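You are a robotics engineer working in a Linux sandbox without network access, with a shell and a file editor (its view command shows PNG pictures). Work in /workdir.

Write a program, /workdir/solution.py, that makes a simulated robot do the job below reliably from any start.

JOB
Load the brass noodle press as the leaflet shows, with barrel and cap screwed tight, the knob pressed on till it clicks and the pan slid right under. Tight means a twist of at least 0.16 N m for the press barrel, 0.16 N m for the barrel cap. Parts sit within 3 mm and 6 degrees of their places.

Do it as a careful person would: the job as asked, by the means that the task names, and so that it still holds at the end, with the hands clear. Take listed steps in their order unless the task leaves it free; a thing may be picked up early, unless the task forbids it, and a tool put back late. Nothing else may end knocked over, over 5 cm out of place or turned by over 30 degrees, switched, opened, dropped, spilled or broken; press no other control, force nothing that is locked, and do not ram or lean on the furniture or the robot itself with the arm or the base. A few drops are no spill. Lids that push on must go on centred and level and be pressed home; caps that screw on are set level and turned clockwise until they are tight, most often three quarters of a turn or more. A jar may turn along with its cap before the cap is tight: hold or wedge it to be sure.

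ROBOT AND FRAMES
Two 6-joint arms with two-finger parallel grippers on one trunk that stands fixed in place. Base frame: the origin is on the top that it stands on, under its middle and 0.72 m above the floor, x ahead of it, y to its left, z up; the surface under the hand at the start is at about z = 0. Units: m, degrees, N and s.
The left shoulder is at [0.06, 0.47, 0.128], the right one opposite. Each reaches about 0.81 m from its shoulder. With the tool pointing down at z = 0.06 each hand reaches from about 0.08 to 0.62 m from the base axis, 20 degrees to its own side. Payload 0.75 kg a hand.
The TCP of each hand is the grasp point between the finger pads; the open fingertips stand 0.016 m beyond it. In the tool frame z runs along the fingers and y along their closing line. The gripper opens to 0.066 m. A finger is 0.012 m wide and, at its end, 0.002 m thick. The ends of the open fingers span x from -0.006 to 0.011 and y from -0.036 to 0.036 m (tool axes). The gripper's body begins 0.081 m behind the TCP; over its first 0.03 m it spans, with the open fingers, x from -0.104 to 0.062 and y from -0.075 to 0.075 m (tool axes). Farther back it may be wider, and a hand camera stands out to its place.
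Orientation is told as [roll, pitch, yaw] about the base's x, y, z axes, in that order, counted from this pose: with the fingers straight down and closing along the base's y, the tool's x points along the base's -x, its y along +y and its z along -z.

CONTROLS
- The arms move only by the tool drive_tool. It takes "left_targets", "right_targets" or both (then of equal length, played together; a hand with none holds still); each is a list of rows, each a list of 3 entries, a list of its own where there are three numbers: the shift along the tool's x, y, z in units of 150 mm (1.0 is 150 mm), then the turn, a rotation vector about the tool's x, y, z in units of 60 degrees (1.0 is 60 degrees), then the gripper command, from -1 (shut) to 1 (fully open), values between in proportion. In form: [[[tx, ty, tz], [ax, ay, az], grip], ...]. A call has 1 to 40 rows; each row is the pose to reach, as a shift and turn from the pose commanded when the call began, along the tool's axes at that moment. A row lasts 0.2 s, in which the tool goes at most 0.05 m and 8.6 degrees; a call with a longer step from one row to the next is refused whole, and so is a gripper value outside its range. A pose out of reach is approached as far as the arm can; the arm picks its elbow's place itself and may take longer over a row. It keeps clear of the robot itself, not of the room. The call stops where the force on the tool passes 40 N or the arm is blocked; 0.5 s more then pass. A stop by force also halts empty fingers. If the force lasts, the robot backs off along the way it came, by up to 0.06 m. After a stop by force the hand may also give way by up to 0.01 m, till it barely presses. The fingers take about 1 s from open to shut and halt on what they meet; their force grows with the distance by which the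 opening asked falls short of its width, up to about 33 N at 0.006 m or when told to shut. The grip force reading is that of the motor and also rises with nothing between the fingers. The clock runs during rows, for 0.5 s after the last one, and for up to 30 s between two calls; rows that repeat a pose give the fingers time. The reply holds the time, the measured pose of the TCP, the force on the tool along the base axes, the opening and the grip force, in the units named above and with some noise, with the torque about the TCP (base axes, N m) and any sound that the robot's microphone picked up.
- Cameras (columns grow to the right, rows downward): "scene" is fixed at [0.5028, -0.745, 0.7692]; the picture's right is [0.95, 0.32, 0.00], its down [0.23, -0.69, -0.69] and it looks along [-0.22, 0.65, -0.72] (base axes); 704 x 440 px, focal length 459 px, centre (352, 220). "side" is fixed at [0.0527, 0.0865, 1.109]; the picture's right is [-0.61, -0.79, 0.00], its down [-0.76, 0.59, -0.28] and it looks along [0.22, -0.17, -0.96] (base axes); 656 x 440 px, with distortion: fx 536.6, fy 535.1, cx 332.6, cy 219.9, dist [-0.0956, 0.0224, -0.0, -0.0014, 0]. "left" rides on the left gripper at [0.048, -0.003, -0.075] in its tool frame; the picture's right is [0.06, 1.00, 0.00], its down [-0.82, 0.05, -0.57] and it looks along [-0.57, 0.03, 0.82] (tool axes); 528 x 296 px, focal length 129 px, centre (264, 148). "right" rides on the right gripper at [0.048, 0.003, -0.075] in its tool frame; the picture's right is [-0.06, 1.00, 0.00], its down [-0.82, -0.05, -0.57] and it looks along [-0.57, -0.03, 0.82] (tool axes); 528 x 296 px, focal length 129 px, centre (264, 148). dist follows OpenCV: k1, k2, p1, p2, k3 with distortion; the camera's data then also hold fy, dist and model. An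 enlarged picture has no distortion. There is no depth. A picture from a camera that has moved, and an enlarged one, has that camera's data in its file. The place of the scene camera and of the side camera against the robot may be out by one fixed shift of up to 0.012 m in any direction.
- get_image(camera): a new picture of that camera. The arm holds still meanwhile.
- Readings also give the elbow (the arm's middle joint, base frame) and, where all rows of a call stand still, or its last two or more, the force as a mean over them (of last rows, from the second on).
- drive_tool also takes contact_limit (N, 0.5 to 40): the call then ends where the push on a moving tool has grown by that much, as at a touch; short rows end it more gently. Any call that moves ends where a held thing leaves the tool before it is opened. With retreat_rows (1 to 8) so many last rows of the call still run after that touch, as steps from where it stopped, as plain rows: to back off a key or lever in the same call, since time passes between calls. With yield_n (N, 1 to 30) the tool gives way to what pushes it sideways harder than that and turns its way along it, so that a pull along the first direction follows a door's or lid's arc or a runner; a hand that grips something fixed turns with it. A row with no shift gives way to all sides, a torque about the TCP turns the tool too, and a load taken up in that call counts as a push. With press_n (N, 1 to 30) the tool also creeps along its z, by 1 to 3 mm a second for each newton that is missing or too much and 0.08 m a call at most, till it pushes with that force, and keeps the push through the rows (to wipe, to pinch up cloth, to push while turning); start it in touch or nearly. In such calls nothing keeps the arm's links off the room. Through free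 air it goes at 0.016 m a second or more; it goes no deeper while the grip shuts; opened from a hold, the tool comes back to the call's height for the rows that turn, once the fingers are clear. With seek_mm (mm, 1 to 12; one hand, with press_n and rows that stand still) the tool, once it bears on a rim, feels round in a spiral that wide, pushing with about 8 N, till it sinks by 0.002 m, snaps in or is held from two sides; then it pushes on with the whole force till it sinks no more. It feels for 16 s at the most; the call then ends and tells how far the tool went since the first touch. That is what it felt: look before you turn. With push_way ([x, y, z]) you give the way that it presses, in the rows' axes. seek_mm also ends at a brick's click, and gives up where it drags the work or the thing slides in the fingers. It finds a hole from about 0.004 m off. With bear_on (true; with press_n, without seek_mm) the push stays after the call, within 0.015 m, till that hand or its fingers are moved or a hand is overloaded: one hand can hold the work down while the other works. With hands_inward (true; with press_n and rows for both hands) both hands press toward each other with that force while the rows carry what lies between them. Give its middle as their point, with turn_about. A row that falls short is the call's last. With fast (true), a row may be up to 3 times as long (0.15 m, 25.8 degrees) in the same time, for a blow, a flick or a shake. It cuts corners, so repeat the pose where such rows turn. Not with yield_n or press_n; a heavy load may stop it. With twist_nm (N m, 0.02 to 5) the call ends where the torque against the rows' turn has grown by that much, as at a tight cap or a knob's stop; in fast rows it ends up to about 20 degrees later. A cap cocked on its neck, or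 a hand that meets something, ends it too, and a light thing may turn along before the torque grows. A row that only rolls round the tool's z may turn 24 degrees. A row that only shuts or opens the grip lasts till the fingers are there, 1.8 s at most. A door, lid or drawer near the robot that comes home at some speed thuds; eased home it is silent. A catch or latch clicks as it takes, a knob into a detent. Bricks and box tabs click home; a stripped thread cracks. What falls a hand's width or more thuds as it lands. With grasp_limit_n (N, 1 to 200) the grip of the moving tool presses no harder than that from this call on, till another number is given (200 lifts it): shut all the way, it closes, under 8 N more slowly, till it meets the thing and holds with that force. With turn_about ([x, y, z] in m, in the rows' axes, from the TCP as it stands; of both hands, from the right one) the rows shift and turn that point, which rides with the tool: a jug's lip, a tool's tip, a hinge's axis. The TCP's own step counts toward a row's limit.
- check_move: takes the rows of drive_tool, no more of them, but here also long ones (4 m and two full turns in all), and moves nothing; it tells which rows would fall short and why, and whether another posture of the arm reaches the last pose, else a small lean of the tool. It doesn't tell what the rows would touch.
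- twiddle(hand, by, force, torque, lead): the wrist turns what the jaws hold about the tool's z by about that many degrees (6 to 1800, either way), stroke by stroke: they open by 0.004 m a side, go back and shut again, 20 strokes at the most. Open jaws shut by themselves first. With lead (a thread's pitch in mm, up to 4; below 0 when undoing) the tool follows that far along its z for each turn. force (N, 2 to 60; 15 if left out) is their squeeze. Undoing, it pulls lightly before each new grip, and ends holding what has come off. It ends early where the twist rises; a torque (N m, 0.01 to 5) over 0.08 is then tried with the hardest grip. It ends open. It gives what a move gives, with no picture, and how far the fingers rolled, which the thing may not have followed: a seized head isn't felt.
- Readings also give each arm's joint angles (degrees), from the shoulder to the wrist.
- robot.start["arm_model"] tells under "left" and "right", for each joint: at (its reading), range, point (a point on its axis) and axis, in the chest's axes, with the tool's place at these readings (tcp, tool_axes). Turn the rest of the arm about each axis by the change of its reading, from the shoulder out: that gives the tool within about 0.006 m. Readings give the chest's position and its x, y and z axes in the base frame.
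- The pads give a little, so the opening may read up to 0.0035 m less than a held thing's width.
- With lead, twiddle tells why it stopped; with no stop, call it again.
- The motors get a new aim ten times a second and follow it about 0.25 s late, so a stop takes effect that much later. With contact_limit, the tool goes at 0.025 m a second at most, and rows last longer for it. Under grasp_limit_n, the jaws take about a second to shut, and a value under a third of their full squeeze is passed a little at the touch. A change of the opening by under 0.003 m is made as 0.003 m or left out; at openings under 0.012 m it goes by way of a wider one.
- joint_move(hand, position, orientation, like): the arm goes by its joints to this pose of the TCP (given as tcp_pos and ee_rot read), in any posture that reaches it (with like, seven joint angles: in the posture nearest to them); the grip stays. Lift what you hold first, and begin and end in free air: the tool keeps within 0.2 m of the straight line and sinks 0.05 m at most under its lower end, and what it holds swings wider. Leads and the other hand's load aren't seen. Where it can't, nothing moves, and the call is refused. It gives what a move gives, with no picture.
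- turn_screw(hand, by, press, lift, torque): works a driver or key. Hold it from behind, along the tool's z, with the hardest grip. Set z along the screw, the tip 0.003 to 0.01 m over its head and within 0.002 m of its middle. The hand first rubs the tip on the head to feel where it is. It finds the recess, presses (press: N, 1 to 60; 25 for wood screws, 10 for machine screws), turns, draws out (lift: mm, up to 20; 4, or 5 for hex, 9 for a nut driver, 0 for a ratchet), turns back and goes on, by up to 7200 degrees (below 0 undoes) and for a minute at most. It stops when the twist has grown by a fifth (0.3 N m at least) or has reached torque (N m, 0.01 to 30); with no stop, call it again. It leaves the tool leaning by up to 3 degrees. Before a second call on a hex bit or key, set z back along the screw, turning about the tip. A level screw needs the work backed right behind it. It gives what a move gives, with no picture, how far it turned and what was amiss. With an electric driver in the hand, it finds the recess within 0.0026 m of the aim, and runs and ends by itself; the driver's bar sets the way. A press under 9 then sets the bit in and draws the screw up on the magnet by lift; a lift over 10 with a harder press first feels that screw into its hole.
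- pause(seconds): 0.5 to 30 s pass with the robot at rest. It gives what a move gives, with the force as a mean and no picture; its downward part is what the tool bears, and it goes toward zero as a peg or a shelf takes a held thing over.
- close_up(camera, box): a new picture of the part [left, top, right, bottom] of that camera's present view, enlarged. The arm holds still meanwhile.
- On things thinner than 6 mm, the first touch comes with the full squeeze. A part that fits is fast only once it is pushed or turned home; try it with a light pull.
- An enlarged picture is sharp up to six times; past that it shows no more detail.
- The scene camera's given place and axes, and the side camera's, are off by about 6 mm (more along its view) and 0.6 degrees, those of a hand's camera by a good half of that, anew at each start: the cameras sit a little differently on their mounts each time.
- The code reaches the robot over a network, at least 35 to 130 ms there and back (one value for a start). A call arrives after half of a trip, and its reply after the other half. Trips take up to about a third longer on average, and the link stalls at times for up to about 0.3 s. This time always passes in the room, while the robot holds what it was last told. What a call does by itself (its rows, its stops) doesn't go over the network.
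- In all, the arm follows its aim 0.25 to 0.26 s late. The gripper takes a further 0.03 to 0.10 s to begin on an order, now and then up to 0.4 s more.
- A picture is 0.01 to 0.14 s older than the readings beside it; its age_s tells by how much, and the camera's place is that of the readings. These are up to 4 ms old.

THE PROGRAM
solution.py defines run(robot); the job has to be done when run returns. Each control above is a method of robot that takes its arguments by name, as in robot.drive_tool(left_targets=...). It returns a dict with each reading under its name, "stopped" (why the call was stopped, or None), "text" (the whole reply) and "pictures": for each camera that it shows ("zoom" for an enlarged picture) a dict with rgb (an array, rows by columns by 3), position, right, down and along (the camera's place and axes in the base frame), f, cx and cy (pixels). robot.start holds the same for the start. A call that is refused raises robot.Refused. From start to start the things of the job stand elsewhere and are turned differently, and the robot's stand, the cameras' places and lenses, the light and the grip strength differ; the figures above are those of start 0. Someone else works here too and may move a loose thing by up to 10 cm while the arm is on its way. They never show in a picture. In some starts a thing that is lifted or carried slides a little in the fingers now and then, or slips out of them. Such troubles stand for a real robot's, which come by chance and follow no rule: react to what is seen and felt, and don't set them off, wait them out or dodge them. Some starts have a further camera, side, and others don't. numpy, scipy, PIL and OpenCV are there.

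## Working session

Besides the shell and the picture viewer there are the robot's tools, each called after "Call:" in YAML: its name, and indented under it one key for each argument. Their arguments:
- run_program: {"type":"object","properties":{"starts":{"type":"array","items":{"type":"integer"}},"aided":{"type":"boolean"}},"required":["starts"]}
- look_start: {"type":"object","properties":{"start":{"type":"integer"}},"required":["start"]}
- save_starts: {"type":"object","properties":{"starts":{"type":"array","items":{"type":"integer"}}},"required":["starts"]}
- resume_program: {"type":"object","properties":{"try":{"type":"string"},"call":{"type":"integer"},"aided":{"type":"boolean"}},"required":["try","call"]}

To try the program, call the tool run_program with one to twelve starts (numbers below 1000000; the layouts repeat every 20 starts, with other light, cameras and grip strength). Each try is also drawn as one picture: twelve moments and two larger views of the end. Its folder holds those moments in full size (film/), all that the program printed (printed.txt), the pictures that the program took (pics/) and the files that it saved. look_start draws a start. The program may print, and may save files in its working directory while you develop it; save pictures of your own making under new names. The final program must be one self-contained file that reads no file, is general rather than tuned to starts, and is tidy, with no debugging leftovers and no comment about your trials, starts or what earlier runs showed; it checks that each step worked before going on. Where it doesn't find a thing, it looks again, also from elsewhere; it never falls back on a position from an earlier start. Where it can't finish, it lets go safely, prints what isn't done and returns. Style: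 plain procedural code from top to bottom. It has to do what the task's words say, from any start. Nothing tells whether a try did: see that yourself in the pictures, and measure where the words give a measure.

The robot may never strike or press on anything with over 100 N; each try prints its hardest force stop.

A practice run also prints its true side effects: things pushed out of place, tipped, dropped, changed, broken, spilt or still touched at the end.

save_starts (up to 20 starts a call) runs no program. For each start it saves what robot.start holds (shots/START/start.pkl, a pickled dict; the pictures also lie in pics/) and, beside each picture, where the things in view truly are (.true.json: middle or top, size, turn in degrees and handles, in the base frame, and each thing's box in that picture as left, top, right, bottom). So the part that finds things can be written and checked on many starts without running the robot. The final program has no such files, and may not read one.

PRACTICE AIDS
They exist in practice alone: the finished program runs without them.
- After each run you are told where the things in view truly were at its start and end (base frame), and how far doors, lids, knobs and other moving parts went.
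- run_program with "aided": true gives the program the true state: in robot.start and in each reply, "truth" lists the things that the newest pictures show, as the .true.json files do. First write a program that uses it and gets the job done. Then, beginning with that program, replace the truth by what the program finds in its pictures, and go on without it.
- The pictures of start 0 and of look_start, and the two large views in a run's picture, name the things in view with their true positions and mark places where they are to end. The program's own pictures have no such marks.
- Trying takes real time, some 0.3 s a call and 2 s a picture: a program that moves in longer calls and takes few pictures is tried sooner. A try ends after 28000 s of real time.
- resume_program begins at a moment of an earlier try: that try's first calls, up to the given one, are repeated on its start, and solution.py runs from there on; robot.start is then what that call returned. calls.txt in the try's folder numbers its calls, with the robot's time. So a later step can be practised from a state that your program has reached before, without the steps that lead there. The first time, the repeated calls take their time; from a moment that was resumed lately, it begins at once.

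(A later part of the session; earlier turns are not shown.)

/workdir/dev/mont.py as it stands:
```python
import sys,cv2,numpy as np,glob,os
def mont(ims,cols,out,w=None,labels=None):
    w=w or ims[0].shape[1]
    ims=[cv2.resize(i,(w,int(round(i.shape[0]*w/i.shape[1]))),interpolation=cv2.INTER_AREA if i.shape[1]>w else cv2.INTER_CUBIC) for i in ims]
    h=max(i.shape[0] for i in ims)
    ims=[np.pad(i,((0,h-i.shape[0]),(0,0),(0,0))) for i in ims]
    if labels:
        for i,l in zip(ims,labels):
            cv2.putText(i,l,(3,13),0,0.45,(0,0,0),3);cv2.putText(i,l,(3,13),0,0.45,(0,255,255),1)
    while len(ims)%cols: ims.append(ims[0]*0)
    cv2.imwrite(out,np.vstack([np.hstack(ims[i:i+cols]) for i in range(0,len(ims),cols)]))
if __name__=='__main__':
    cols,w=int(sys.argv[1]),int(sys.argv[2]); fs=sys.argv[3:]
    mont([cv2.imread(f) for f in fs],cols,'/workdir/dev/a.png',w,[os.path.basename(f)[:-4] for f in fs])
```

View /workdir/dev/a.png

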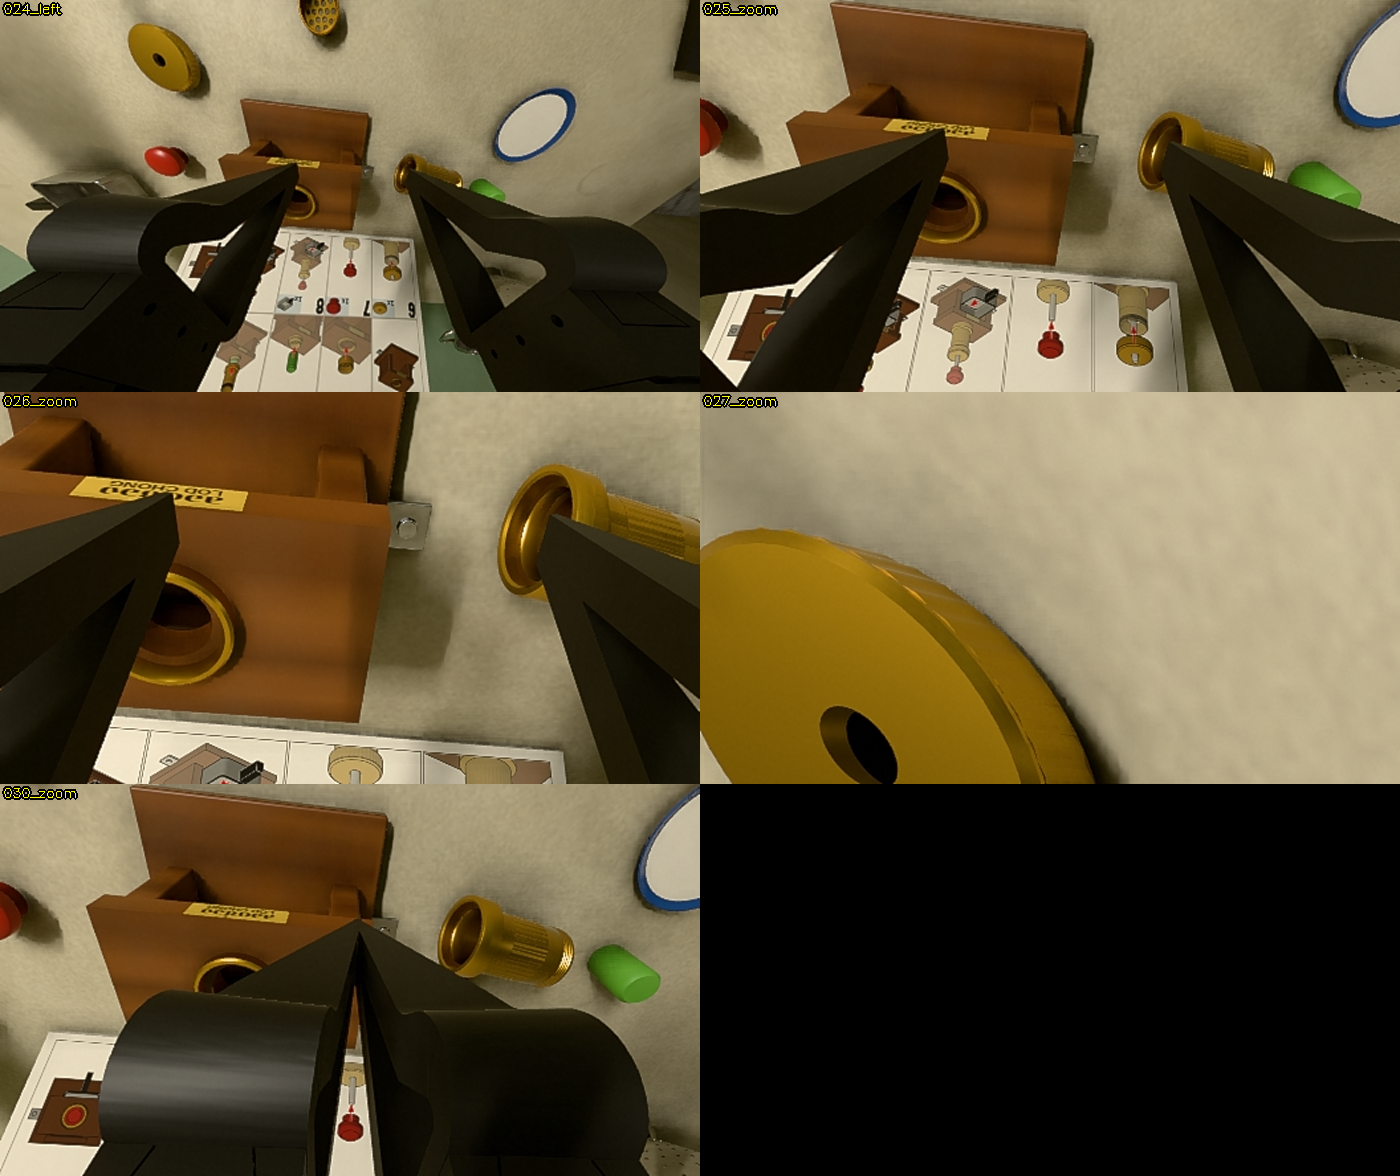

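```bash
cd /workdir; cat > dev/kin0.py <<'EOF'
import numpy as np
from scipy.spatial.transform import Rotation as Rot
DOWN=np.diag([-1.,1,-1])
def rotv(v): return Rot.from_rotvec(v).as_matrix()
def logr(R): return Rot.from_matrix(R).as_rotvec()
def pose(R,p):
    T=np.eye(4);T[:3,:3]=R;T[:3,3]=p;return T
def inv(T): return pose(T[:3,:3].T,-T[:3,:3].T@T[:3,3])
def from_rpy(p,rpy): return pose(Rot.from_euler('xyz',rpy,degrees=True).as_matrix()@DOWN,p)
def to_rpy(T): return Rot.from_matrix(T[:3,:3]@DOWN).as_euler('xyz',degrees=True)
def Rz(a): return rotv([0,0,a])
def Ry(a): return rotv([0,a,0])
def Rx(a): return rotv([a,0,0])
L1,L2,L3,OFF=0.30594,0.3,0.1998,np.arctan2(.06,.3)
SH={'left':np.array([.06,.47,.1279]),'right':np.array([.06,-.47,.1279])}
SG={'left':-1,'right':1}
def fk(h,q):
    s=SG[h]
    A=Rz(s*q[0]); B=A@Ry(q[1]+OFF); C=A@Ry(q[1]+q[2])
    D=C@Rz(s*q[3])@Ry(q[4]); E=D@Rz(s*q[5])
    el=SH[h]+B[:,2]*L1; w=el+C[:,2]*L2
    return pose(E,w+E[:,2]*L3)
def ik(h,T):
    s=SG[h]; w=T[:3,3]-T[:3,2]*L3-SH[h]
    a=np.arctan2(w[1],w[0]); r=np.hypot(w[0],w[1]); d=np.linalg.norm(w)
    c=(d*d-L1*L1-L2*L2)/(2*L1*L2)
    if abs(c)>1: return None
    e=np.arccos(c); u=np.arctan2(r,w[2])-np.arctan2(L2*np.sin(e),L1+L2*np.cos(e))
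    M=(Rz(a)@Ry(u+e)).T@T[:3,:3]
    return np.array([s*a,u-OFF,e+OFF,s*np.arctan2(M[1,2],M[0,2]),np.arccos(np.clip(M[2,2],-1,1)),s*np.arctan2(M[2,1],-M[2,0])])
def qread(r,h): return np.radians(np.delete(r[h+'_joint angles'],2))
def tread(r,h): return from_rpy(r[h+'_tcp_pos'],r[h+'_ee_rot'])
def row(T0,T,g):
    D=inv(T0)@T
    return [list(map(float,D[:3,3]/.15)),list(map(float,np.degrees(logr(D[:3,:3]))/60)),float(g)]
def jpath(h,q0,q1,mm=.04,deg=7.5):
    n=1
    while True:
        P=[fk(h,q0+(q1-q0)*i/n) for i in range(n+1)]
        if all(np.linalg.norm(a[:3,3]-b[:3,3])<mm and np.degrees(np.linalg.norm(logr(a[:3,:3].T@b[:3,:3])))<deg for a,b in zip(P,P[1:])): return P[1:]
        n+=1
def tilted(p,az,tilt,roll=0):
    # fingers lean toward azimuth az
    return pose(Rz(np.radians(az))@Ry(-np.radians(tilt))@DOWN@Rz(np.radians(roll)),p)
EOF
python3 -c "
import sys;sys.path.insert(0,'dev')
from kin0 import *
import pickle
np.set_printoptions(precision=4,suppress=True)
for s in (0,1,2):
  d=pickle.load(open(f'shots/{s}/start.pkl','rb'))
  for h in ('left','right'):
    m=d['arm_model'][h]; q=np.radians(np.delete(m['at'],2))
    T=fk(h,q); print(h,T[:3,3],np.array(m['tcp'])+d['chest position'],d[h+'_tcp_pos'],to_rpy(T),d[h+'_ee_rot'],np.degrees(ik(h,T)-q))
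    print(m['axis'])
"

```

```text
left [0.342  0.0845 0.2507] [0.3418 0.0849 0.2509] [0.3417, 0.0848, 0.2511] [ 0.7765  0.6485 -0.4133] [0.8, 0.6, -0.4] [-0. -0.  0. -0. -0. -0.]
[[0.0, 0.0, -1.0], [0.8068, 0.5908, 0.0], [0.0, 0.0, 0.0], [0.8068, 0.5908, 0.0], [-0.5662, 0.7731, -0.2859], [0.807, 0.5906, -0.001], [0.0112, -0.0136, 0.9998]]
right [ 0.2626 -0.1187  0.2901] [ 0.2624 -0.119   0.2902] [0.2624, -0.1189, 0.2905] [-0.6916  0.4815  0.2663] [-0.7, 0.4, 0.2] [ 0.  0. -0.  0.  0.  0.]
[[0.0, 0.0, 1.0], [-0.8659, 0.5002, 0.0], [0.0, 0.0, 0.0], [-0.8659, 0.5002, 0.0], [0.4819, 0.8343, 0.2677], [-0.8661, 0.4999, 0.0011], [-0.0084, -0.0122, -0.9999]]
left [0.3233 0.1407 0.2522] [0.3231 0.141  0.2525] [0.3231, 0.1412, 0.2525] [ 0.6514  0.6417 -0.311 ] [0.7, 0.6, -0.2] [ 0.  0. -0. -0.  0. -0.]
[[0.0, 0.0, -1.0], [0.7805, 0.6251, 0.0], [0.0, 0.0, 0.0], [0.7805, 0.6251, 0.0], [-0.6176, 0.7711, -0.1546], [0.7807, 0.6249, -0.0016], [0.0112, -0.0115, 0.9999]]
right [ 0.3269 -0.1334  0.2521] [ 0.3266 -0.1337  0.2524] [0.3268, -0.1336, 0.2524] [-0.6433  0.6044  0.2989] [-0.6, 0.6, 0.3] [ 0. -0.  0. -0. -0. -0.]
[[0.0, 0.0, 1.0], [-0.7832, 0.6217, 0.0], [0.0, 0.0, 0.0], [-0.7832, 0.6217, 0.0], [0.6129, 0.7721, 0.1679], [-0.7834, 0.6216, 0.0012], [-0.0105, -0.0114, -0.9999]]
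left [0.3335 0.1149 0.252 ] [0.3334 0.1154 0.2523] [0.3333, 0.1154, 0.2522] [ 0.7192  0.5739 -0.3685] [0.7, 0.5, -0.3] [ 0. -0.  0. -0.  0. -0.]
[[0.0, 0.0, -1.0], [0.7922, 0.6103, 0.0], [0.0, 0.0, 0.0], [0.7922, 0.6103, 0.0], [-0.5972, 0.7752, -0.206], [0.7922, 0.6103, -0.0001], [0.01, -0.0127, 0.9999]]
right [ 0.3002 -0.1846  0.253 ] [ 0.3001 -0.1848  0.2532] [0.3001, -0.1849, 0.2533] [-0.4187  0.6335  0.3891] [-0.4, 0.6, 0.3] [ 0. -0.  0. -0.  0. -0.]
[[0.0, 0.0, 1.0], [-0.7639, 0.6453, 0.0], [0.0, 0.0, 0.0], [-0.7639, 0.6453, 0.0], [0.6424, 0.7604, 0.0958], [-0.7641, 0.6451, 0.0036], [-0.011, -0.0075, -0.9999]]
```

```bash
cd /workdir; cat > solution.py <<'EOF'
import sys,pickle,time
sys.path.insert(0,'/workdir/dev')
from kin0 import *
def proj(p,c):
    d=np.array(p)-c['position']; z=d@c['along']
    return np.stack([c['cx']+c['f']*(d@c['right'])/z, c['cy']+c['f']*(d@c['down'])/z],-1)
def run(robot):
    rng=np.random.default_rng(1)
    log=[]; Q={}
    def rec(r,tag,h):
        log.append(dict(tag=tag,h=h,Q={k:v.copy() for k,v in Q.items()},r={k:v for k,v in r.items() if k not in('text',)}))
    def go(h,q,hold=0):
        T0=fk(h,Q[h]); P=jpath(h,Q[h],q)
        r=robot.drive_tool(**{h+'_targets':[row(T0,T,1) for T in P+[P[-1]]*hold]})
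        if r['stopped']: print(r['stopped'])
        Q[h]=q.copy(); rec(r,'move',h); return r
    park={'left':tilted([0.3,0.45,0.3],0,0),'right':tilted([0.3,-0.45,0.3],0,0)}
    for h in park:
        T=park[h]
        r=robot.joint_move(hand=h,position=list(T[:3,3]),orientation=list(to_rpy(T))); Q[h]=ik(h,T)
    L=[t for t in robot.start['truth'] if t['name']=='leaflet'][0]['centre']
    S=np.array([L[0]-0.255,L[1],0.05])
    box=np.array([[x,y,z] for x in(-.1,.06) for y in (-.1,.1) for z in (-.05,.05)])+S
    for cam in ('scene','side'):
        r=robot.get_image(camera=cam); rec(r,'pic',cam); c=r['pictures'][cam]
        uv=proj(box,c); r=robot.close_up(camera=cam,box=[float(v) for v in (*uv.min(0),*uv.max(0))]); rec(r,'zoom',cam)
    for h in park:
        az0=np.degrees(np.arctan2(*(S-SH[h])[[1,0]]))
        n=0
        while n<14:
            tilt=rng.uniform(0,45); az=az0+rng.uniform(-50,50)
            roll=rng.uniform(-170,170) if n%2 else rng.uniform(-60,60)
            T=tilted(S+[0,0,rng.uniform(.11,.2)]+np.r_[rng.uniform(-.06,.06,2),0],az,tilt,roll)
            cam=T@[.048,0,-.075,1]; d=S-cam[:3]; d=T[:3,:3].T@d/np.linalg.norm(d)
            ang=np.degrees(np.arctan2(-d[0],d[2]))
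            q=ik(h,T)
            if q is None or q[2]<.6 or abs(q[5])>2.9 or q[4]>2.1 or not -3<ang<22 or abs(d[1])>.3: continue
            if len(jpath(h,Q[h],q))>38: continue
            n+=1
            go(h,q,1)
            r=robot.get_image(camera=h); rec(r,'pic',h); c=r['pictures'][h]
            uv=proj(box,c); lo=np.maximum(uv.min(0),0);hi=np.minimum(uv.max(0),[528,296])
            r=robot.close_up(camera=h,box=[float(v) for v in (*lo,*hi)]); rec(r,'zoom',h)
        q=ik(h,tilted(S+[-.03,0,.14],az0,20)); go(h,q,1)
        for st in [.5]*6+[-.5]*8+[.25]*10:
            q=q+np.radians(st)*np.array([1,1,-1,1,1,1]); go(h,q)
        for i in range(2): rec(robot.pause(seconds=1),'pause',h)
        go(h,ik(h,park[h]))
    pickle.dump(log,open('log.pkl','wb'))
EOF
```

```text
(no output)
```

Call:
run_program:
  starts: [2,12]
  aided: true

```text
start 2: the program ran to its end; ended at 148 s after 146 calls; force stops 0; side effects: none; picture: runs/005_start2/film.png
truly, at the start (base frame, m): die cup middle [0.16, 0.015, 0.009], turned -82.0 degrees; pandan dough middle [0.336, 0.281, 0.023], turned 105.0 degrees; piston middle [0.132, -0.195, 0.044], turned 1.0 degrees; catch pan middle [0.414, -0.344, 0.02], turned 8.0 degrees; press barrel middle [0.321, 0.177, 0.026], turned 78.0 degrees; barrel cap middle [0.217, -0.149, 0.009], turned -159.0 degrees; push knob middle [0.334, -0.193, 0.016], turned 24.0 degrees; leaflet middle [0.565, 0.0, 0.133], turned -91.0 degrees; flat dough saucer middle [0.24, 0.3, 0.003], turned -90.0 degrees
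truly, at the end (base frame, m): die cup middle [0.16, 0.015, 0.009], turned -82.0 degrees; pandan dough middle [0.336, 0.281, 0.023], turned 105.0 degrees; piston middle [0.132, -0.195, 0.044], turned 1.0 degrees; catch pan middle [0.414, -0.344, 0.02], turned 8.0 degrees; press barrel middle [0.321, 0.177, 0.026], turned 78.0 degrees; barrel cap middle [0.217, -0.149, 0.009], turned -159.0 degrees; push knob middle [0.334, -0.193, 0.016], turned 24.0 degrees; flat dough saucer middle [0.24, 0.3, 0.003], turned -90.0 degrees; colander middle [0.62, 0.44, 0.063], turned -82.0 degrees

start 12: the program ran to its end; ended at 156 s after 146 calls; force stops 0; side effects: none; picture: runs/005_start12/film.png
truly, at the start (base frame, m): die cup middle [0.171, 0.182, 0.009], turned -61.0 degrees; pandan dough middle [0.213, 0.033, 0.023], turned 149.0 degrees; piston middle [0.336, -0.156, 0.044], turned -87.0 degrees; catch pan middle [0.363, -0.374, 0.02], turned 67.0 degrees; press barrel middle [0.309, 0.151, 0.026], turned 71.0 degrees; barrel cap middle [0.246, -0.145, 0.009], turned 123.0 degrees; push knob middle [0.165, -0.229, 0.016], turned 149.0 degrees; flat dough saucer middle [0.24, 0.3, 0.003], turned -90.0 degrees; leaflet middle [0.618, 0.04, 0.133], turned -85.0 degrees
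truly, at the end (base frame, m): die cup middle [0.171, 0.182, 0.009], turned -61.0 degrees; pandan dough middle [0.213, 0.033, 0.023], turned 149.0 degrees; piston middle [0.336, -0.156, 0.044], turned -87.0 degrees; catch pan middle [0.363, -0.374, 0.02], turned 67.0 degrees; press barrel middle [0.309, 0.151, 0.026], turned 71.0 degrees; barrel cap middle [0.246, -0.145, 0.009], turned 123.0 degrees; push knob middle [0.165, -0.229, 0.016], turned 149.0 degrees; flat dough saucer middle [0.24, 0.3, 0.003], turned -90.0 degrees; colander middle [0.62, 0.44, 0.063], turned -82.0 degrees
```

```bash
cd /workdir; ls runs; cat > dev/an1.py <<'EOF'
import sys,pickle
sys.path.insert(0,'/workdir/dev')
from kin0 import *
np.set_printoptions(precision=2,suppress=True,linewidth=200,floatmode='fixed')
log=pickle.load(open(sys.argv[1]+'/log.pkl','rb'))
prev={}
for e in log:
    if e['tag'] in('move','pause'):
        h=e['h']; q=qread(e['r'],h); q2=ik(h,tread(e['r'],h))
        if h in prev and h==sys.argv[2]: print(e['tag'][0],np.degrees(q2).round(0).astype(int),'dq',np.degrees(q2-prev[h]).round(1),'lag',np.degrees(e['Q'][h]-q2))
        prev[h]=q2
EOF
python3 dev/an1.py runs/005_start2 left
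```

```text
002_start0
003_start2
004_start2
005_start12
005_start2
m [ 70  26  61  -9  82 104] dq [-1.30 -0.00  7.30  9.00 -5.40  8.60] lag [ 0.04 -0.92 -0.71  0.10  0.40  0.12]
m [ 57  21  73   4  80 -59] dq [ -12.90   -5.80   12.10   13.10   -1.70 -162.80] lag [-0.14 -1.80 -0.23  0.35  0.02 -0.48]
m [ 72   1 109 -37  39  42] dq [ 15.20 -19.30  36.00 -40.90 -41.20 100.20] lag [-0.10 -1.51 -0.15  0.24 -0.25 -0.23]
m [ 51  16  72  17  77 -66] dq [ -21.40   15.00  -37.10   54.30   38.40 -107.10] lag [-0.13 -0.11 -1.23  0.42  0.51 -0.26]
m [58 29 61  0 89 13] dq [  6.90  13.20 -11.50 -17.30  11.80  78.10] lag [-0.02 -0.47 -0.65 -0.13 -0.01  0.08]
m [ 55  15  81  15  64 -75] dq [ -2.90 -14.20  19.90  14.50 -25.40 -88.10] lag [-0.10 -1.85 -0.15  0.30 -0.21 -0.33]
m [ 65  22  60  -4  93 -27] dq [ 10.20   7.00 -20.80 -18.50  29.70  48.00] lag [ 0.16 -0.42 -0.58 -0.06 -0.00  0.18]
m [ 67  28  48  -3  96 -18] dq [  2.00   5.80 -12.00   0.40   2.40   9.30] lag [ 0.19  0.15 -1.69  0.13  0.61  0.35]
m [ 53   8 104  20  33 -61] dq [-14.40 -19.90  55.80  23.60 -63.00 -42.80] lag [-0.04 -1.81  0.19  0.30 -0.50 -0.09]
m [ 54   7 106  41  36 -32] dq [ 1.20 -1.10  2.60 21.00  3.00 29.40] lag [ 0.05 -1.57 -0.00  0.40  0.08 -0.27]
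m [ 69  24  69 -18  69 -32] dq [ 15.40  16.70 -37.70 -59.50  33.40  -0.40] lag [ 0.09 -0.48 -0.57 -0.11 -0.00  0.14]
m [63 30 56  2 91 -3] dq [ -6.60   6.10 -12.90  20.60  21.90  29.00] lag [-0.13 -0.38 -0.65  0.11 -0.01  0.13]
m [60 20 64  2 90 78] dq [ -3.40 -10.00   8.50  -0.20  -1.40  80.60] lag [-0.21 -1.90  0.22 -0.10 -0.44  0.18]
m [65 20 75 -1 67  4] dq [  5.70  -0.30  10.50  -3.40 -22.10 -73.70] lag [ 0.07 -1.37  0.01  0.10 -0.54 -0.37]
m [66 20 75 -1 68  4] dq [ 0.40 -0.00  0.10  0.60  0.10 -0.20] lag [ 0.16 -0.83 -0.56  0.05 -0.19  0.33]
m [66 20 75  0 68  4] dq [ 0.50  0.00 -0.00  0.50  0.30  0.40] lag [ 0.15 -0.33 -1.06  0.08  0.05  0.43]
m [67 20 74  0 68  5] dq [ 0.50  0.40 -0.60  0.50  0.50  0.40] lag [ 0.16 -0.18 -0.99  0.10  0.08  0.53]
m [67 20 74  0 68  6] dq [ 0.70  0.30 -0.20  0.30  0.10  1.20] lag [-0.05  0.04 -1.32  0.35  0.45 -0.14]
m [68 21 73  1 69  6] dq [ 0.30  0.80 -1.00  0.70  0.90  0.20] lag [ 0.19 -0.24 -0.84  0.15  0.04  0.13]
m [68 21 73  1 70  7] dq [ 0.70  0.40 -0.30  0.30  0.20  0.70] lag [-0.05 -0.18 -1.06  0.32  0.36 -0.07]
m [68 22 72  1 70  6] dq [-0.50  0.20 -0.40  0.00  0.10 -0.40] lag [-0.03 -0.90 -0.17 -0.18 -0.22 -0.16]
m [67 22 73  1 69  6] dq [-0.50 -0.00  0.70 -0.50 -0.80 -0.30] lag [-0.06 -1.37 -0.33 -0.16  0.03 -0.38]
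m [67 22 74  0 68  5] dq [-0.50 -0.00  0.50 -0.60 -0.50 -0.90] lag [-0.09 -1.83 -0.36 -0.05  0.02  0.04]
m [66 21 74  0 68  5] dq [-0.50 -0.20 -0.10 -0.40  0.10 -0.50] lag [-0.04 -2.18  0.20 -0.19 -0.53  0.03]
m [66 21 74 -1 68  4] dq [-0.40 -0.80  0.70 -0.60 -0.80 -0.10] lag [-0.17 -1.91 -0.03 -0.08 -0.22 -0.33]
m [65 20 75 -1 67  4] dq [-0.60 -0.30  0.20 -0.30 -0.20 -0.50] lag [-0.08 -2.10  0.26 -0.32 -0.55 -0.36]
m [65 20 75 -2 67  4] dq [-0.30 -0.50  0.50 -0.90 -0.50 -0.20] lag [-0.31 -2.07  0.30  0.12 -0.57 -0.68]
m [64 19 76 -2 66  3] dq [-0.90 -0.70  0.70 -0.20 -0.90 -1.30] lag [ 0.04 -1.90  0.08 -0.18 -0.21  0.10]
m [64 19 76 -2 66  3] dq [ 0.10 -0.00  0.00  0.20  0.20  0.10] lag [ 0.21 -1.62 -0.18 -0.10 -0.17  0.24]
m [65 19 76 -2 66  3] dq [ 0.40 -0.00 -0.00  0.20  0.00  0.30] lag [ 0.02 -1.35 -0.40 -0.02  0.03  0.15]
m [65 19 76 -2 66  3] dq [ 0.30  0.00  0.00 -0.00 -0.00  0.40] lag [-0.08 -1.11 -0.68  0.28  0.31 -0.04]
m [65 19 76 -1 67  3] dq [ 0.00 -0.10  0.00  0.40  0.30 -0.10] lag [ 0.13 -0.80 -0.93  0.09  0.22  0.34]
m [65 19 75 -1 67  3] dq [ 0.20  0.00 -0.30  0.30  0.30  0.20] lag [ 0.16 -0.57 -0.90  0.00  0.13  0.43]
m [66 19 75 -1 67  4] dq [ 0.40  0.00 -0.00 -0.10  0.00  0.50] lag [ 0.04 -0.34 -1.10  0.31  0.35  0.22]
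m [66 19 75 -1 68  4] dq [ 0.10  0.10 -0.40  0.50  0.40  0.40] lag [ 0.20 -0.19 -0.97  0.02  0.16  0.02]
m [66 20 75  0 68  5] dq [ 0.40  0.40 -0.50  0.20  0.50  0.20] lag [ 0.06 -0.38 -0.74  0.10 -0.12  0.05]
m [66 20 74  0 68  5] dq [ 0.10  0.30 -0.30  0.50  0.20  0.20] lag [ 0.19 -0.39 -0.69 -0.17 -0.05  0.08]
m [67 20 74  0 68  5] dq [ 0.40  0.00 -0.10 -0.10  0.00  0.30] lag [ 0.03 -0.18 -0.88  0.18  0.18  0.01]
p [67 20 74  0 68  5] dq [ 0.00  0.00 -0.00 -0.00 -0.00  0.00] lag [ 0.03 -0.20 -0.87  0.18  0.18  0.00]
p [67 20 74  0 68  5] dq [ 0.00  0.00  0.00  0.00 -0.00 -0.00] lag [ 0.03 -0.20 -0.90  0.18  0.22  0.00]
m [  5 -20  97   0 103   5] dq [-61.90 -39.90  23.00  -0.00  35.10   0.00] lag [-0.20 -1.01  0.19 -0.06  0.22 -0.42]
```

```bash
cd /workdir; python3 dev/mont.py 3 528 $(ls runs/005_start2/pics/*zoom.png | head -15)
```

```text
(no output)
```

View /workdir/dev/a.png

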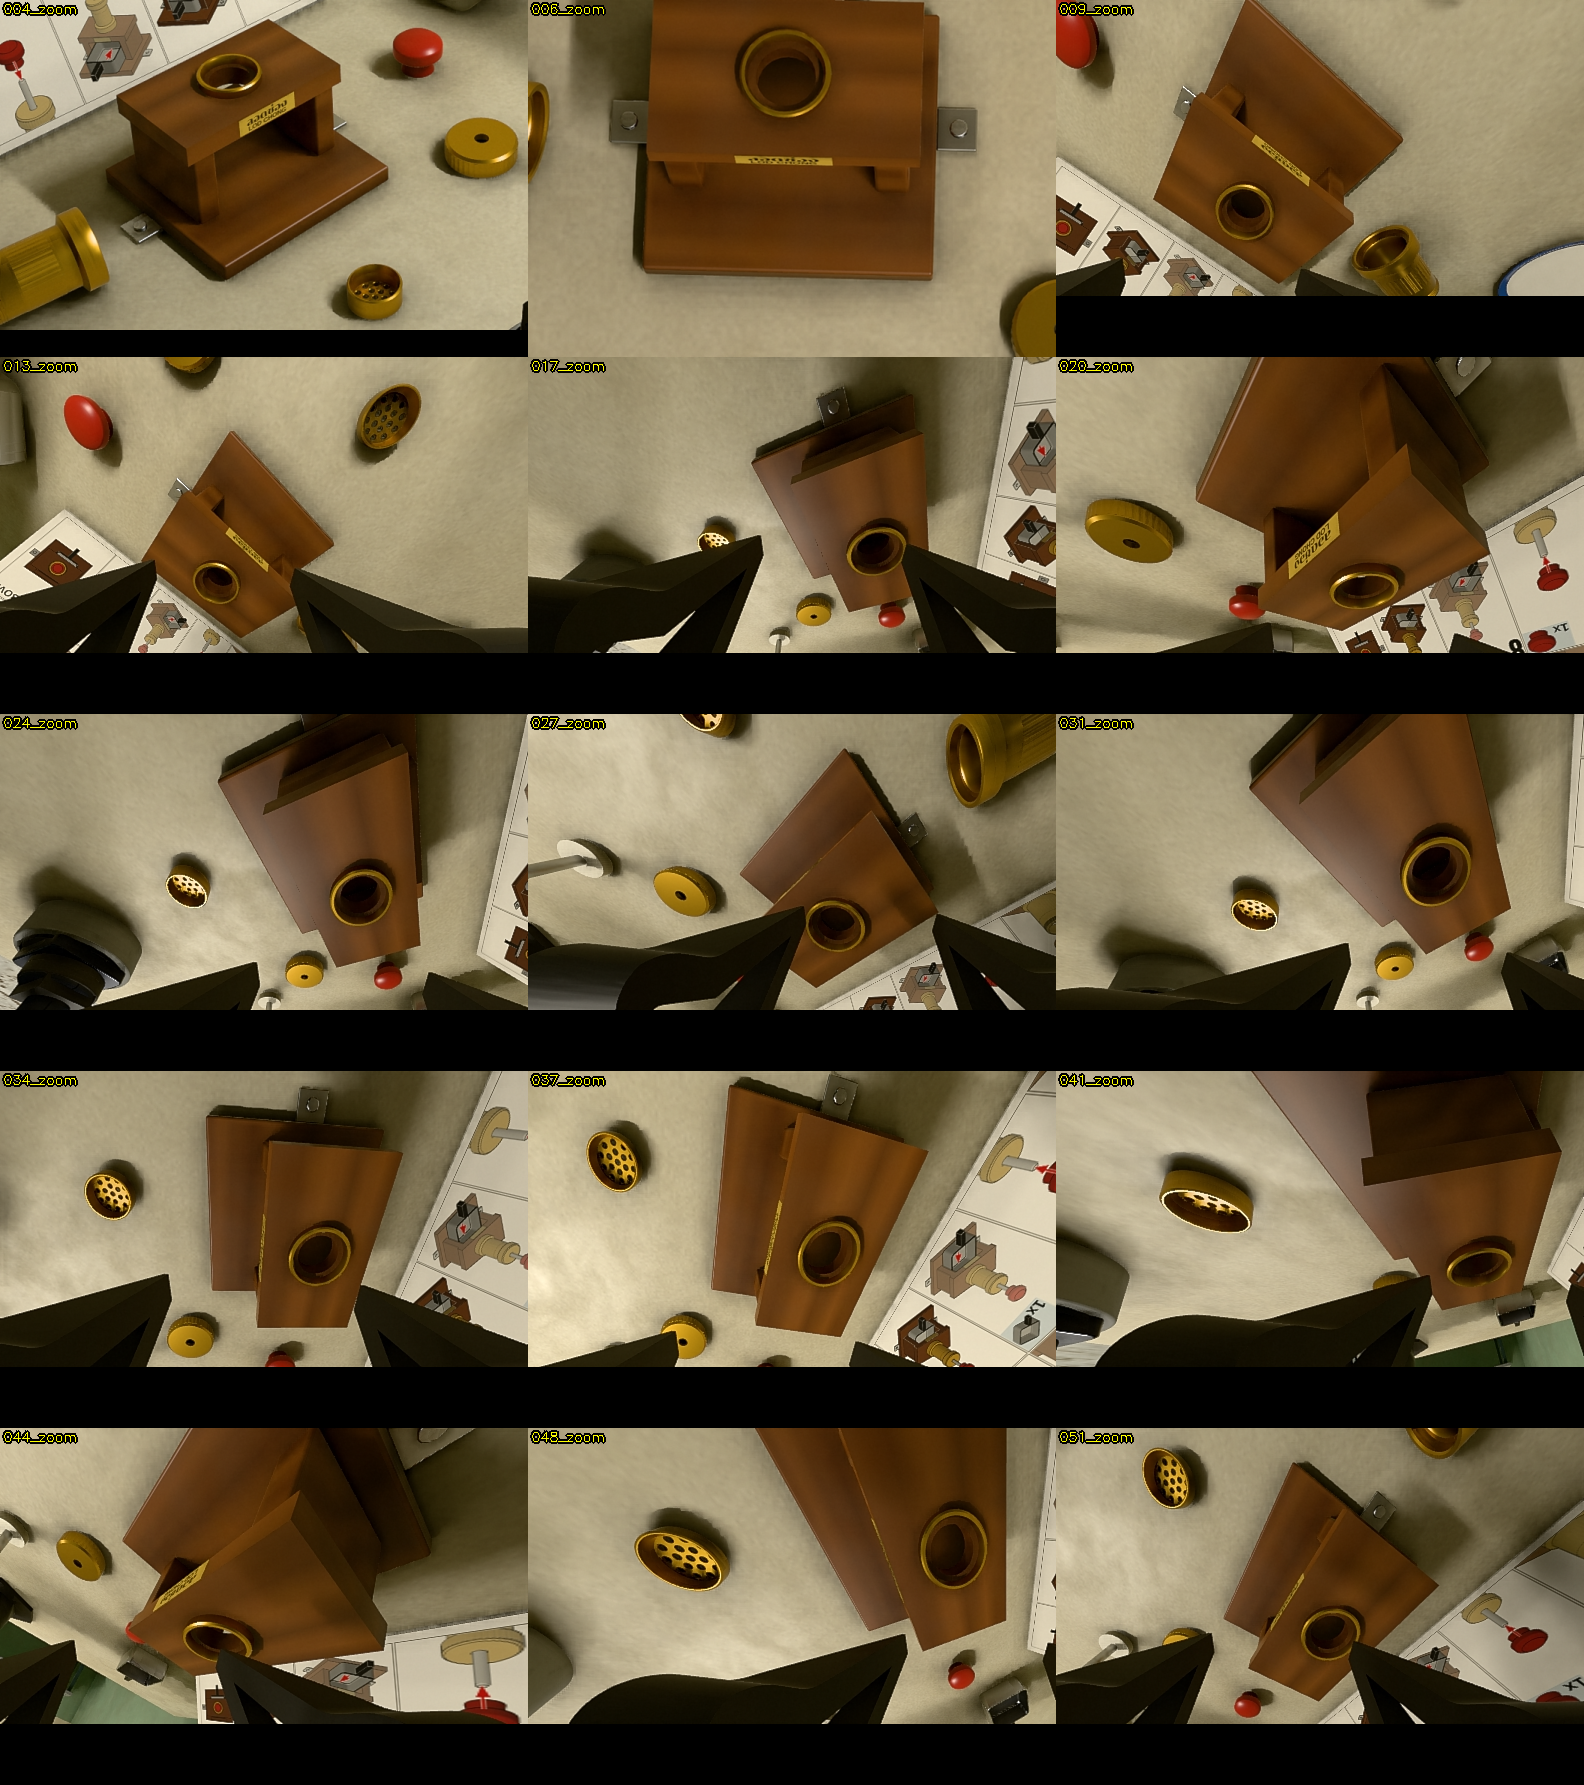

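```bash
cd /workdir; python3 -c "
import cv2,numpy as np
a=cv2.imread('runs/005_start2/pics/004_zoom.png');b=cv2.imread('runs/003_start2/pics/021_zoom.png')
print(a.shape,b.shape)
a=cv2.resize(a,None,fx=2,fy=2,interpolation=cv2.INTER_CUBIC)[:800,200:1100]
a=(255*(a/255.)**.7).astype(np.uint8)
cv2.imwrite('dev/a.png',a)
"
```

```text
(440, 704, 3) (444, 656, 3)
```

View /workdir/dev/a.png

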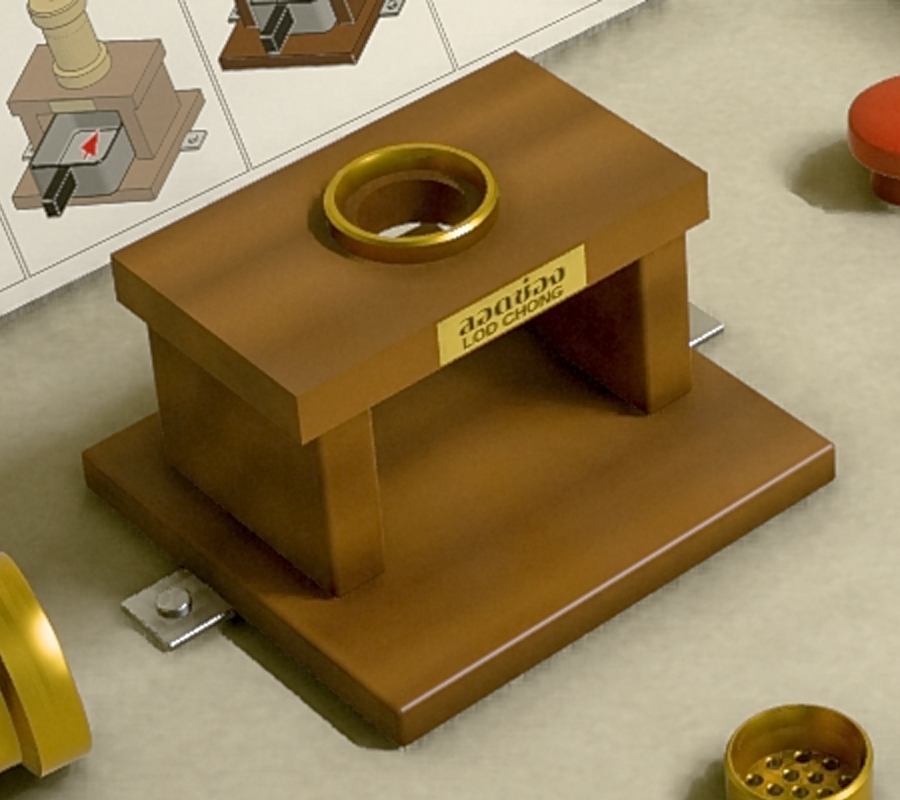

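```bash
cd /workdir; cat > dev/an2.py <<'EOF'
import sys,json
sys.path.insert(0,'/workdir/dev')
from kin0 import *
from scipy.optimize import least_squares
c={k:np.array(v) for k,v in json.load(open('runs/005_start2/pics/004_zoom.json')).items()}
def proj(p,c):
    d=np.array(p)-c['position']; z=d@c['along']
    return np.stack([c['cx']+c['f']*(d@c['right'])/z, c['cy']+c['f']*(d@c['down'])/z],-1)
names='x y yaw a b zt zb bf bb bw bz lf lb li lo lab zr'.split()
def res(p):
    x,y,yaw,a,b,zt,zb,bf,bb,bw,bz,lf,lb,li,lo,lab,zr=p
    P=[((a,b,zt),(111,255)),((a,-b,zt),(517,51)),((-a,-b,zt),(707,173)),((-a,b,zt),(297,396)),((-a,b,zb),(302,444)),((-a,-b,zb),(709,217)),((a,b,zb),(117,300)),
    ((bf,bw,bz),(400,712)),((bf,-bw,bz),(834,443)),((bb,bw,bz),(82,453)),((bf,bw,0),(404,748)),((bf,-bw,0),(835,477)),((bb,bw,0),(87,484)),
    ((lf,lo,bz),(335,597)),((lf,li,bz),(384,573)),((lb,lo,bz),(165,468)),((lf,-li,bz),(650,414)),((lf,-lo,bz),(692,390)),((-a,lab,zt),(437,320)),((-a,-lab,zt),(584,243)),((0,0,zr),(411,196))]
    X=np.array([q[0] for q in P])@Rz(yaw).T+[x,y,0]; U=(np.array([q[1] for q in P])+[200,0])/2
    return (proj(X,c)-U).ravel()
s=least_squares(res,[.31,0,0,.04,.07,.09,.075,-.09,.05,.08,.012,-.035,.035,.05,.065,.025,.1])
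print({n:round(v*1000,1) for n,v in zip(names,s.x.tolist())},np.abs(s.fun).max())
EOF
python3 dev/an2.py
```

```text
{'x': 337.0, 'y': -3.6, 'yaw': -1.1, 'a': 42.3, 'b': 70.8, 'zt': 89.3, 'zb': 73.8, 'bf': -85.1, 'bb': 62.0, 'bw': 78.0, 'bz': 12.7, 'lf': -38.6, 'lb': 39.8, 'li': 48.2, 'lo': 64.5, 'lab': 25.1, 'zr': 95.3} 1.7091693329827535
```

```bash
cd /workdir; cat > dev/an3.py <<'EOF'
import cv2,numpy as np,pickle,sys
sys.path.insert(0,'dev')
from mont import mont
fs=['runs/005_start2/pics/027_zoom.png','runs/005_start2/pics/024_zoom.png','runs/005_start12/pics/'+sorted(f for f in __import__('os').listdir('runs/005_start12/pics') if f.endswith('right.png'))[3]]
ims=[]
for f in fs:
    im=cv2.imread(f); c=cv2.GaussianBlur(im.astype(np.float32),(0,0),.7)+6
    a=np.log(c[...,2]/c[...,1]); b=np.log(c[...,1]/c[...,0])
    ims+=[im,cv2.applyColorMap(np.clip((a+.2)/1.0*255,0,255).astype(np.uint8),cv2.COLORMAP_TURBO),cv2.applyColorMap(np.clip(b/2*255,0,255).astype(np.uint8),cv2.COLORMAP_TURBO)]
mont(ims,3,'dev/a.png',480)
for s in range(20):
    d=pickle.load(open(f'shots/{s}/start.pkl','rb')); o=''
    for k in ('left','right','scene','side'):
        c=d['pictures'][k]['rgb'].astype(float)
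        c=c[:110] if k in('left','right') else c[150:300,250:450]
        c=c.reshape(-1,3); c=c[c[:,1]>np.percentile(c[:,1],50)]
        o+=f"  {k} G{np.median(c[:,1]):.0f} a{np.median(np.log(c[:,0]/c[:,1])):.2f} b{np.median(np.log(c[:,1]/(c[:,2]+1))):.2f}"
    print(s,o)
EOF
python3 dev/an3.py
```

```text
0   left G207 a-0.05 b0.13  right G194 a0.05 b0.18  scene G165 a0.03 b0.15  side G197 a0.05 b0.18
1   left G163 a0.07 b0.20  right G150 a0.05 b0.21  scene G159 a0.09 b0.26  side G157 a0.13 b0.25
2   left G156 a0.08 b0.25  right G158 a0.09 b0.23  scene G173 a0.06 b0.22  side G169 a0.09 b0.23
3   left G144 a0.08 b0.27  right G153 a0.01 b0.21  scene G168 a0.06 b0.24  side G164 a0.09 b0.27
4   left G161 a0.02 b0.16  right G164 a0.11 b0.21  scene G169 a0.01 b0.15  side G169 a0.06 b0.20
5   left G199 a0.04 b0.15  right G158 a0.03 b0.15  scene G186 a0.03 b0.15  side G186 a0.01 b0.18
6   left G156 a0.00 b0.19  right G169 a0.02 b0.19  scene G153 a0.02 b0.21  side G165 a0.03 b0.20
7   left G168 a0.05 b0.16  right G138 a0.06 b0.18  scene G163 a0.05 b0.19  side G168 a0.05 b0.17
8   left G157 a0.05 b0.18  right G182 a0.06 b0.17  scene G143 a0.05 b0.18  side G170 a0.06 b0.20
9   left G163 a0.08 b0.20  right G157 a0.05 b0.18  scene G168 a-0.02 b0.15  side G147 a0.05 b0.20
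10   left G177 a0.03 b0.14  right G214 a0.04 b0.15  scene G194 a-0.01 b0.13  side G186 a-0.01 b0.10
11   left G176 a0.04 b0.20  right G156 a0.04 b0.12  scene G146 a0.05 b0.16  side G183 a0.02 b0.14
12   left G167 a0.09 b0.26  right G179 a0.07 b0.23  scene G148 a0.06 b0.24  side G179 a0.08 b0.23
13   left G171 a0.07 b0.20  right G192 a0.05 b0.17  scene G156 a0.03 b0.19  side G152 a0.03 b0.18
14   left G144 a0.07 b0.20  right G168 a0.08 b0.21  scene G167 a0.08 b0.23  side G173 a0.07 b0.22
15   left G159 a0.08 b0.20  right G184 a0.10 b0.21  scene G177 a0.11 b0.20  side G166 a0.12 b0.22
16   left G168 a0.09 b0.25  right G176 a0.08 b0.28  scene G157 a0.08 b0.29  side G170 a0.12 b0.29
17   left G204 a-0.02 b0.13  right G213 a0.01 b0.15  scene G254 a0.00 b0.10  side G199 a-0.04 b0.09
18   left G177 a0.02 b0.17  right G190 a0.07 b0.20  scene G169 a0.04 b0.19  side G142 a0.06 b0.20
19   left G150 a0.09 b0.23  right G143 a0.09 b0.21  scene G134 a0.07 b0.22  side G165 a0.05 b0.21
```

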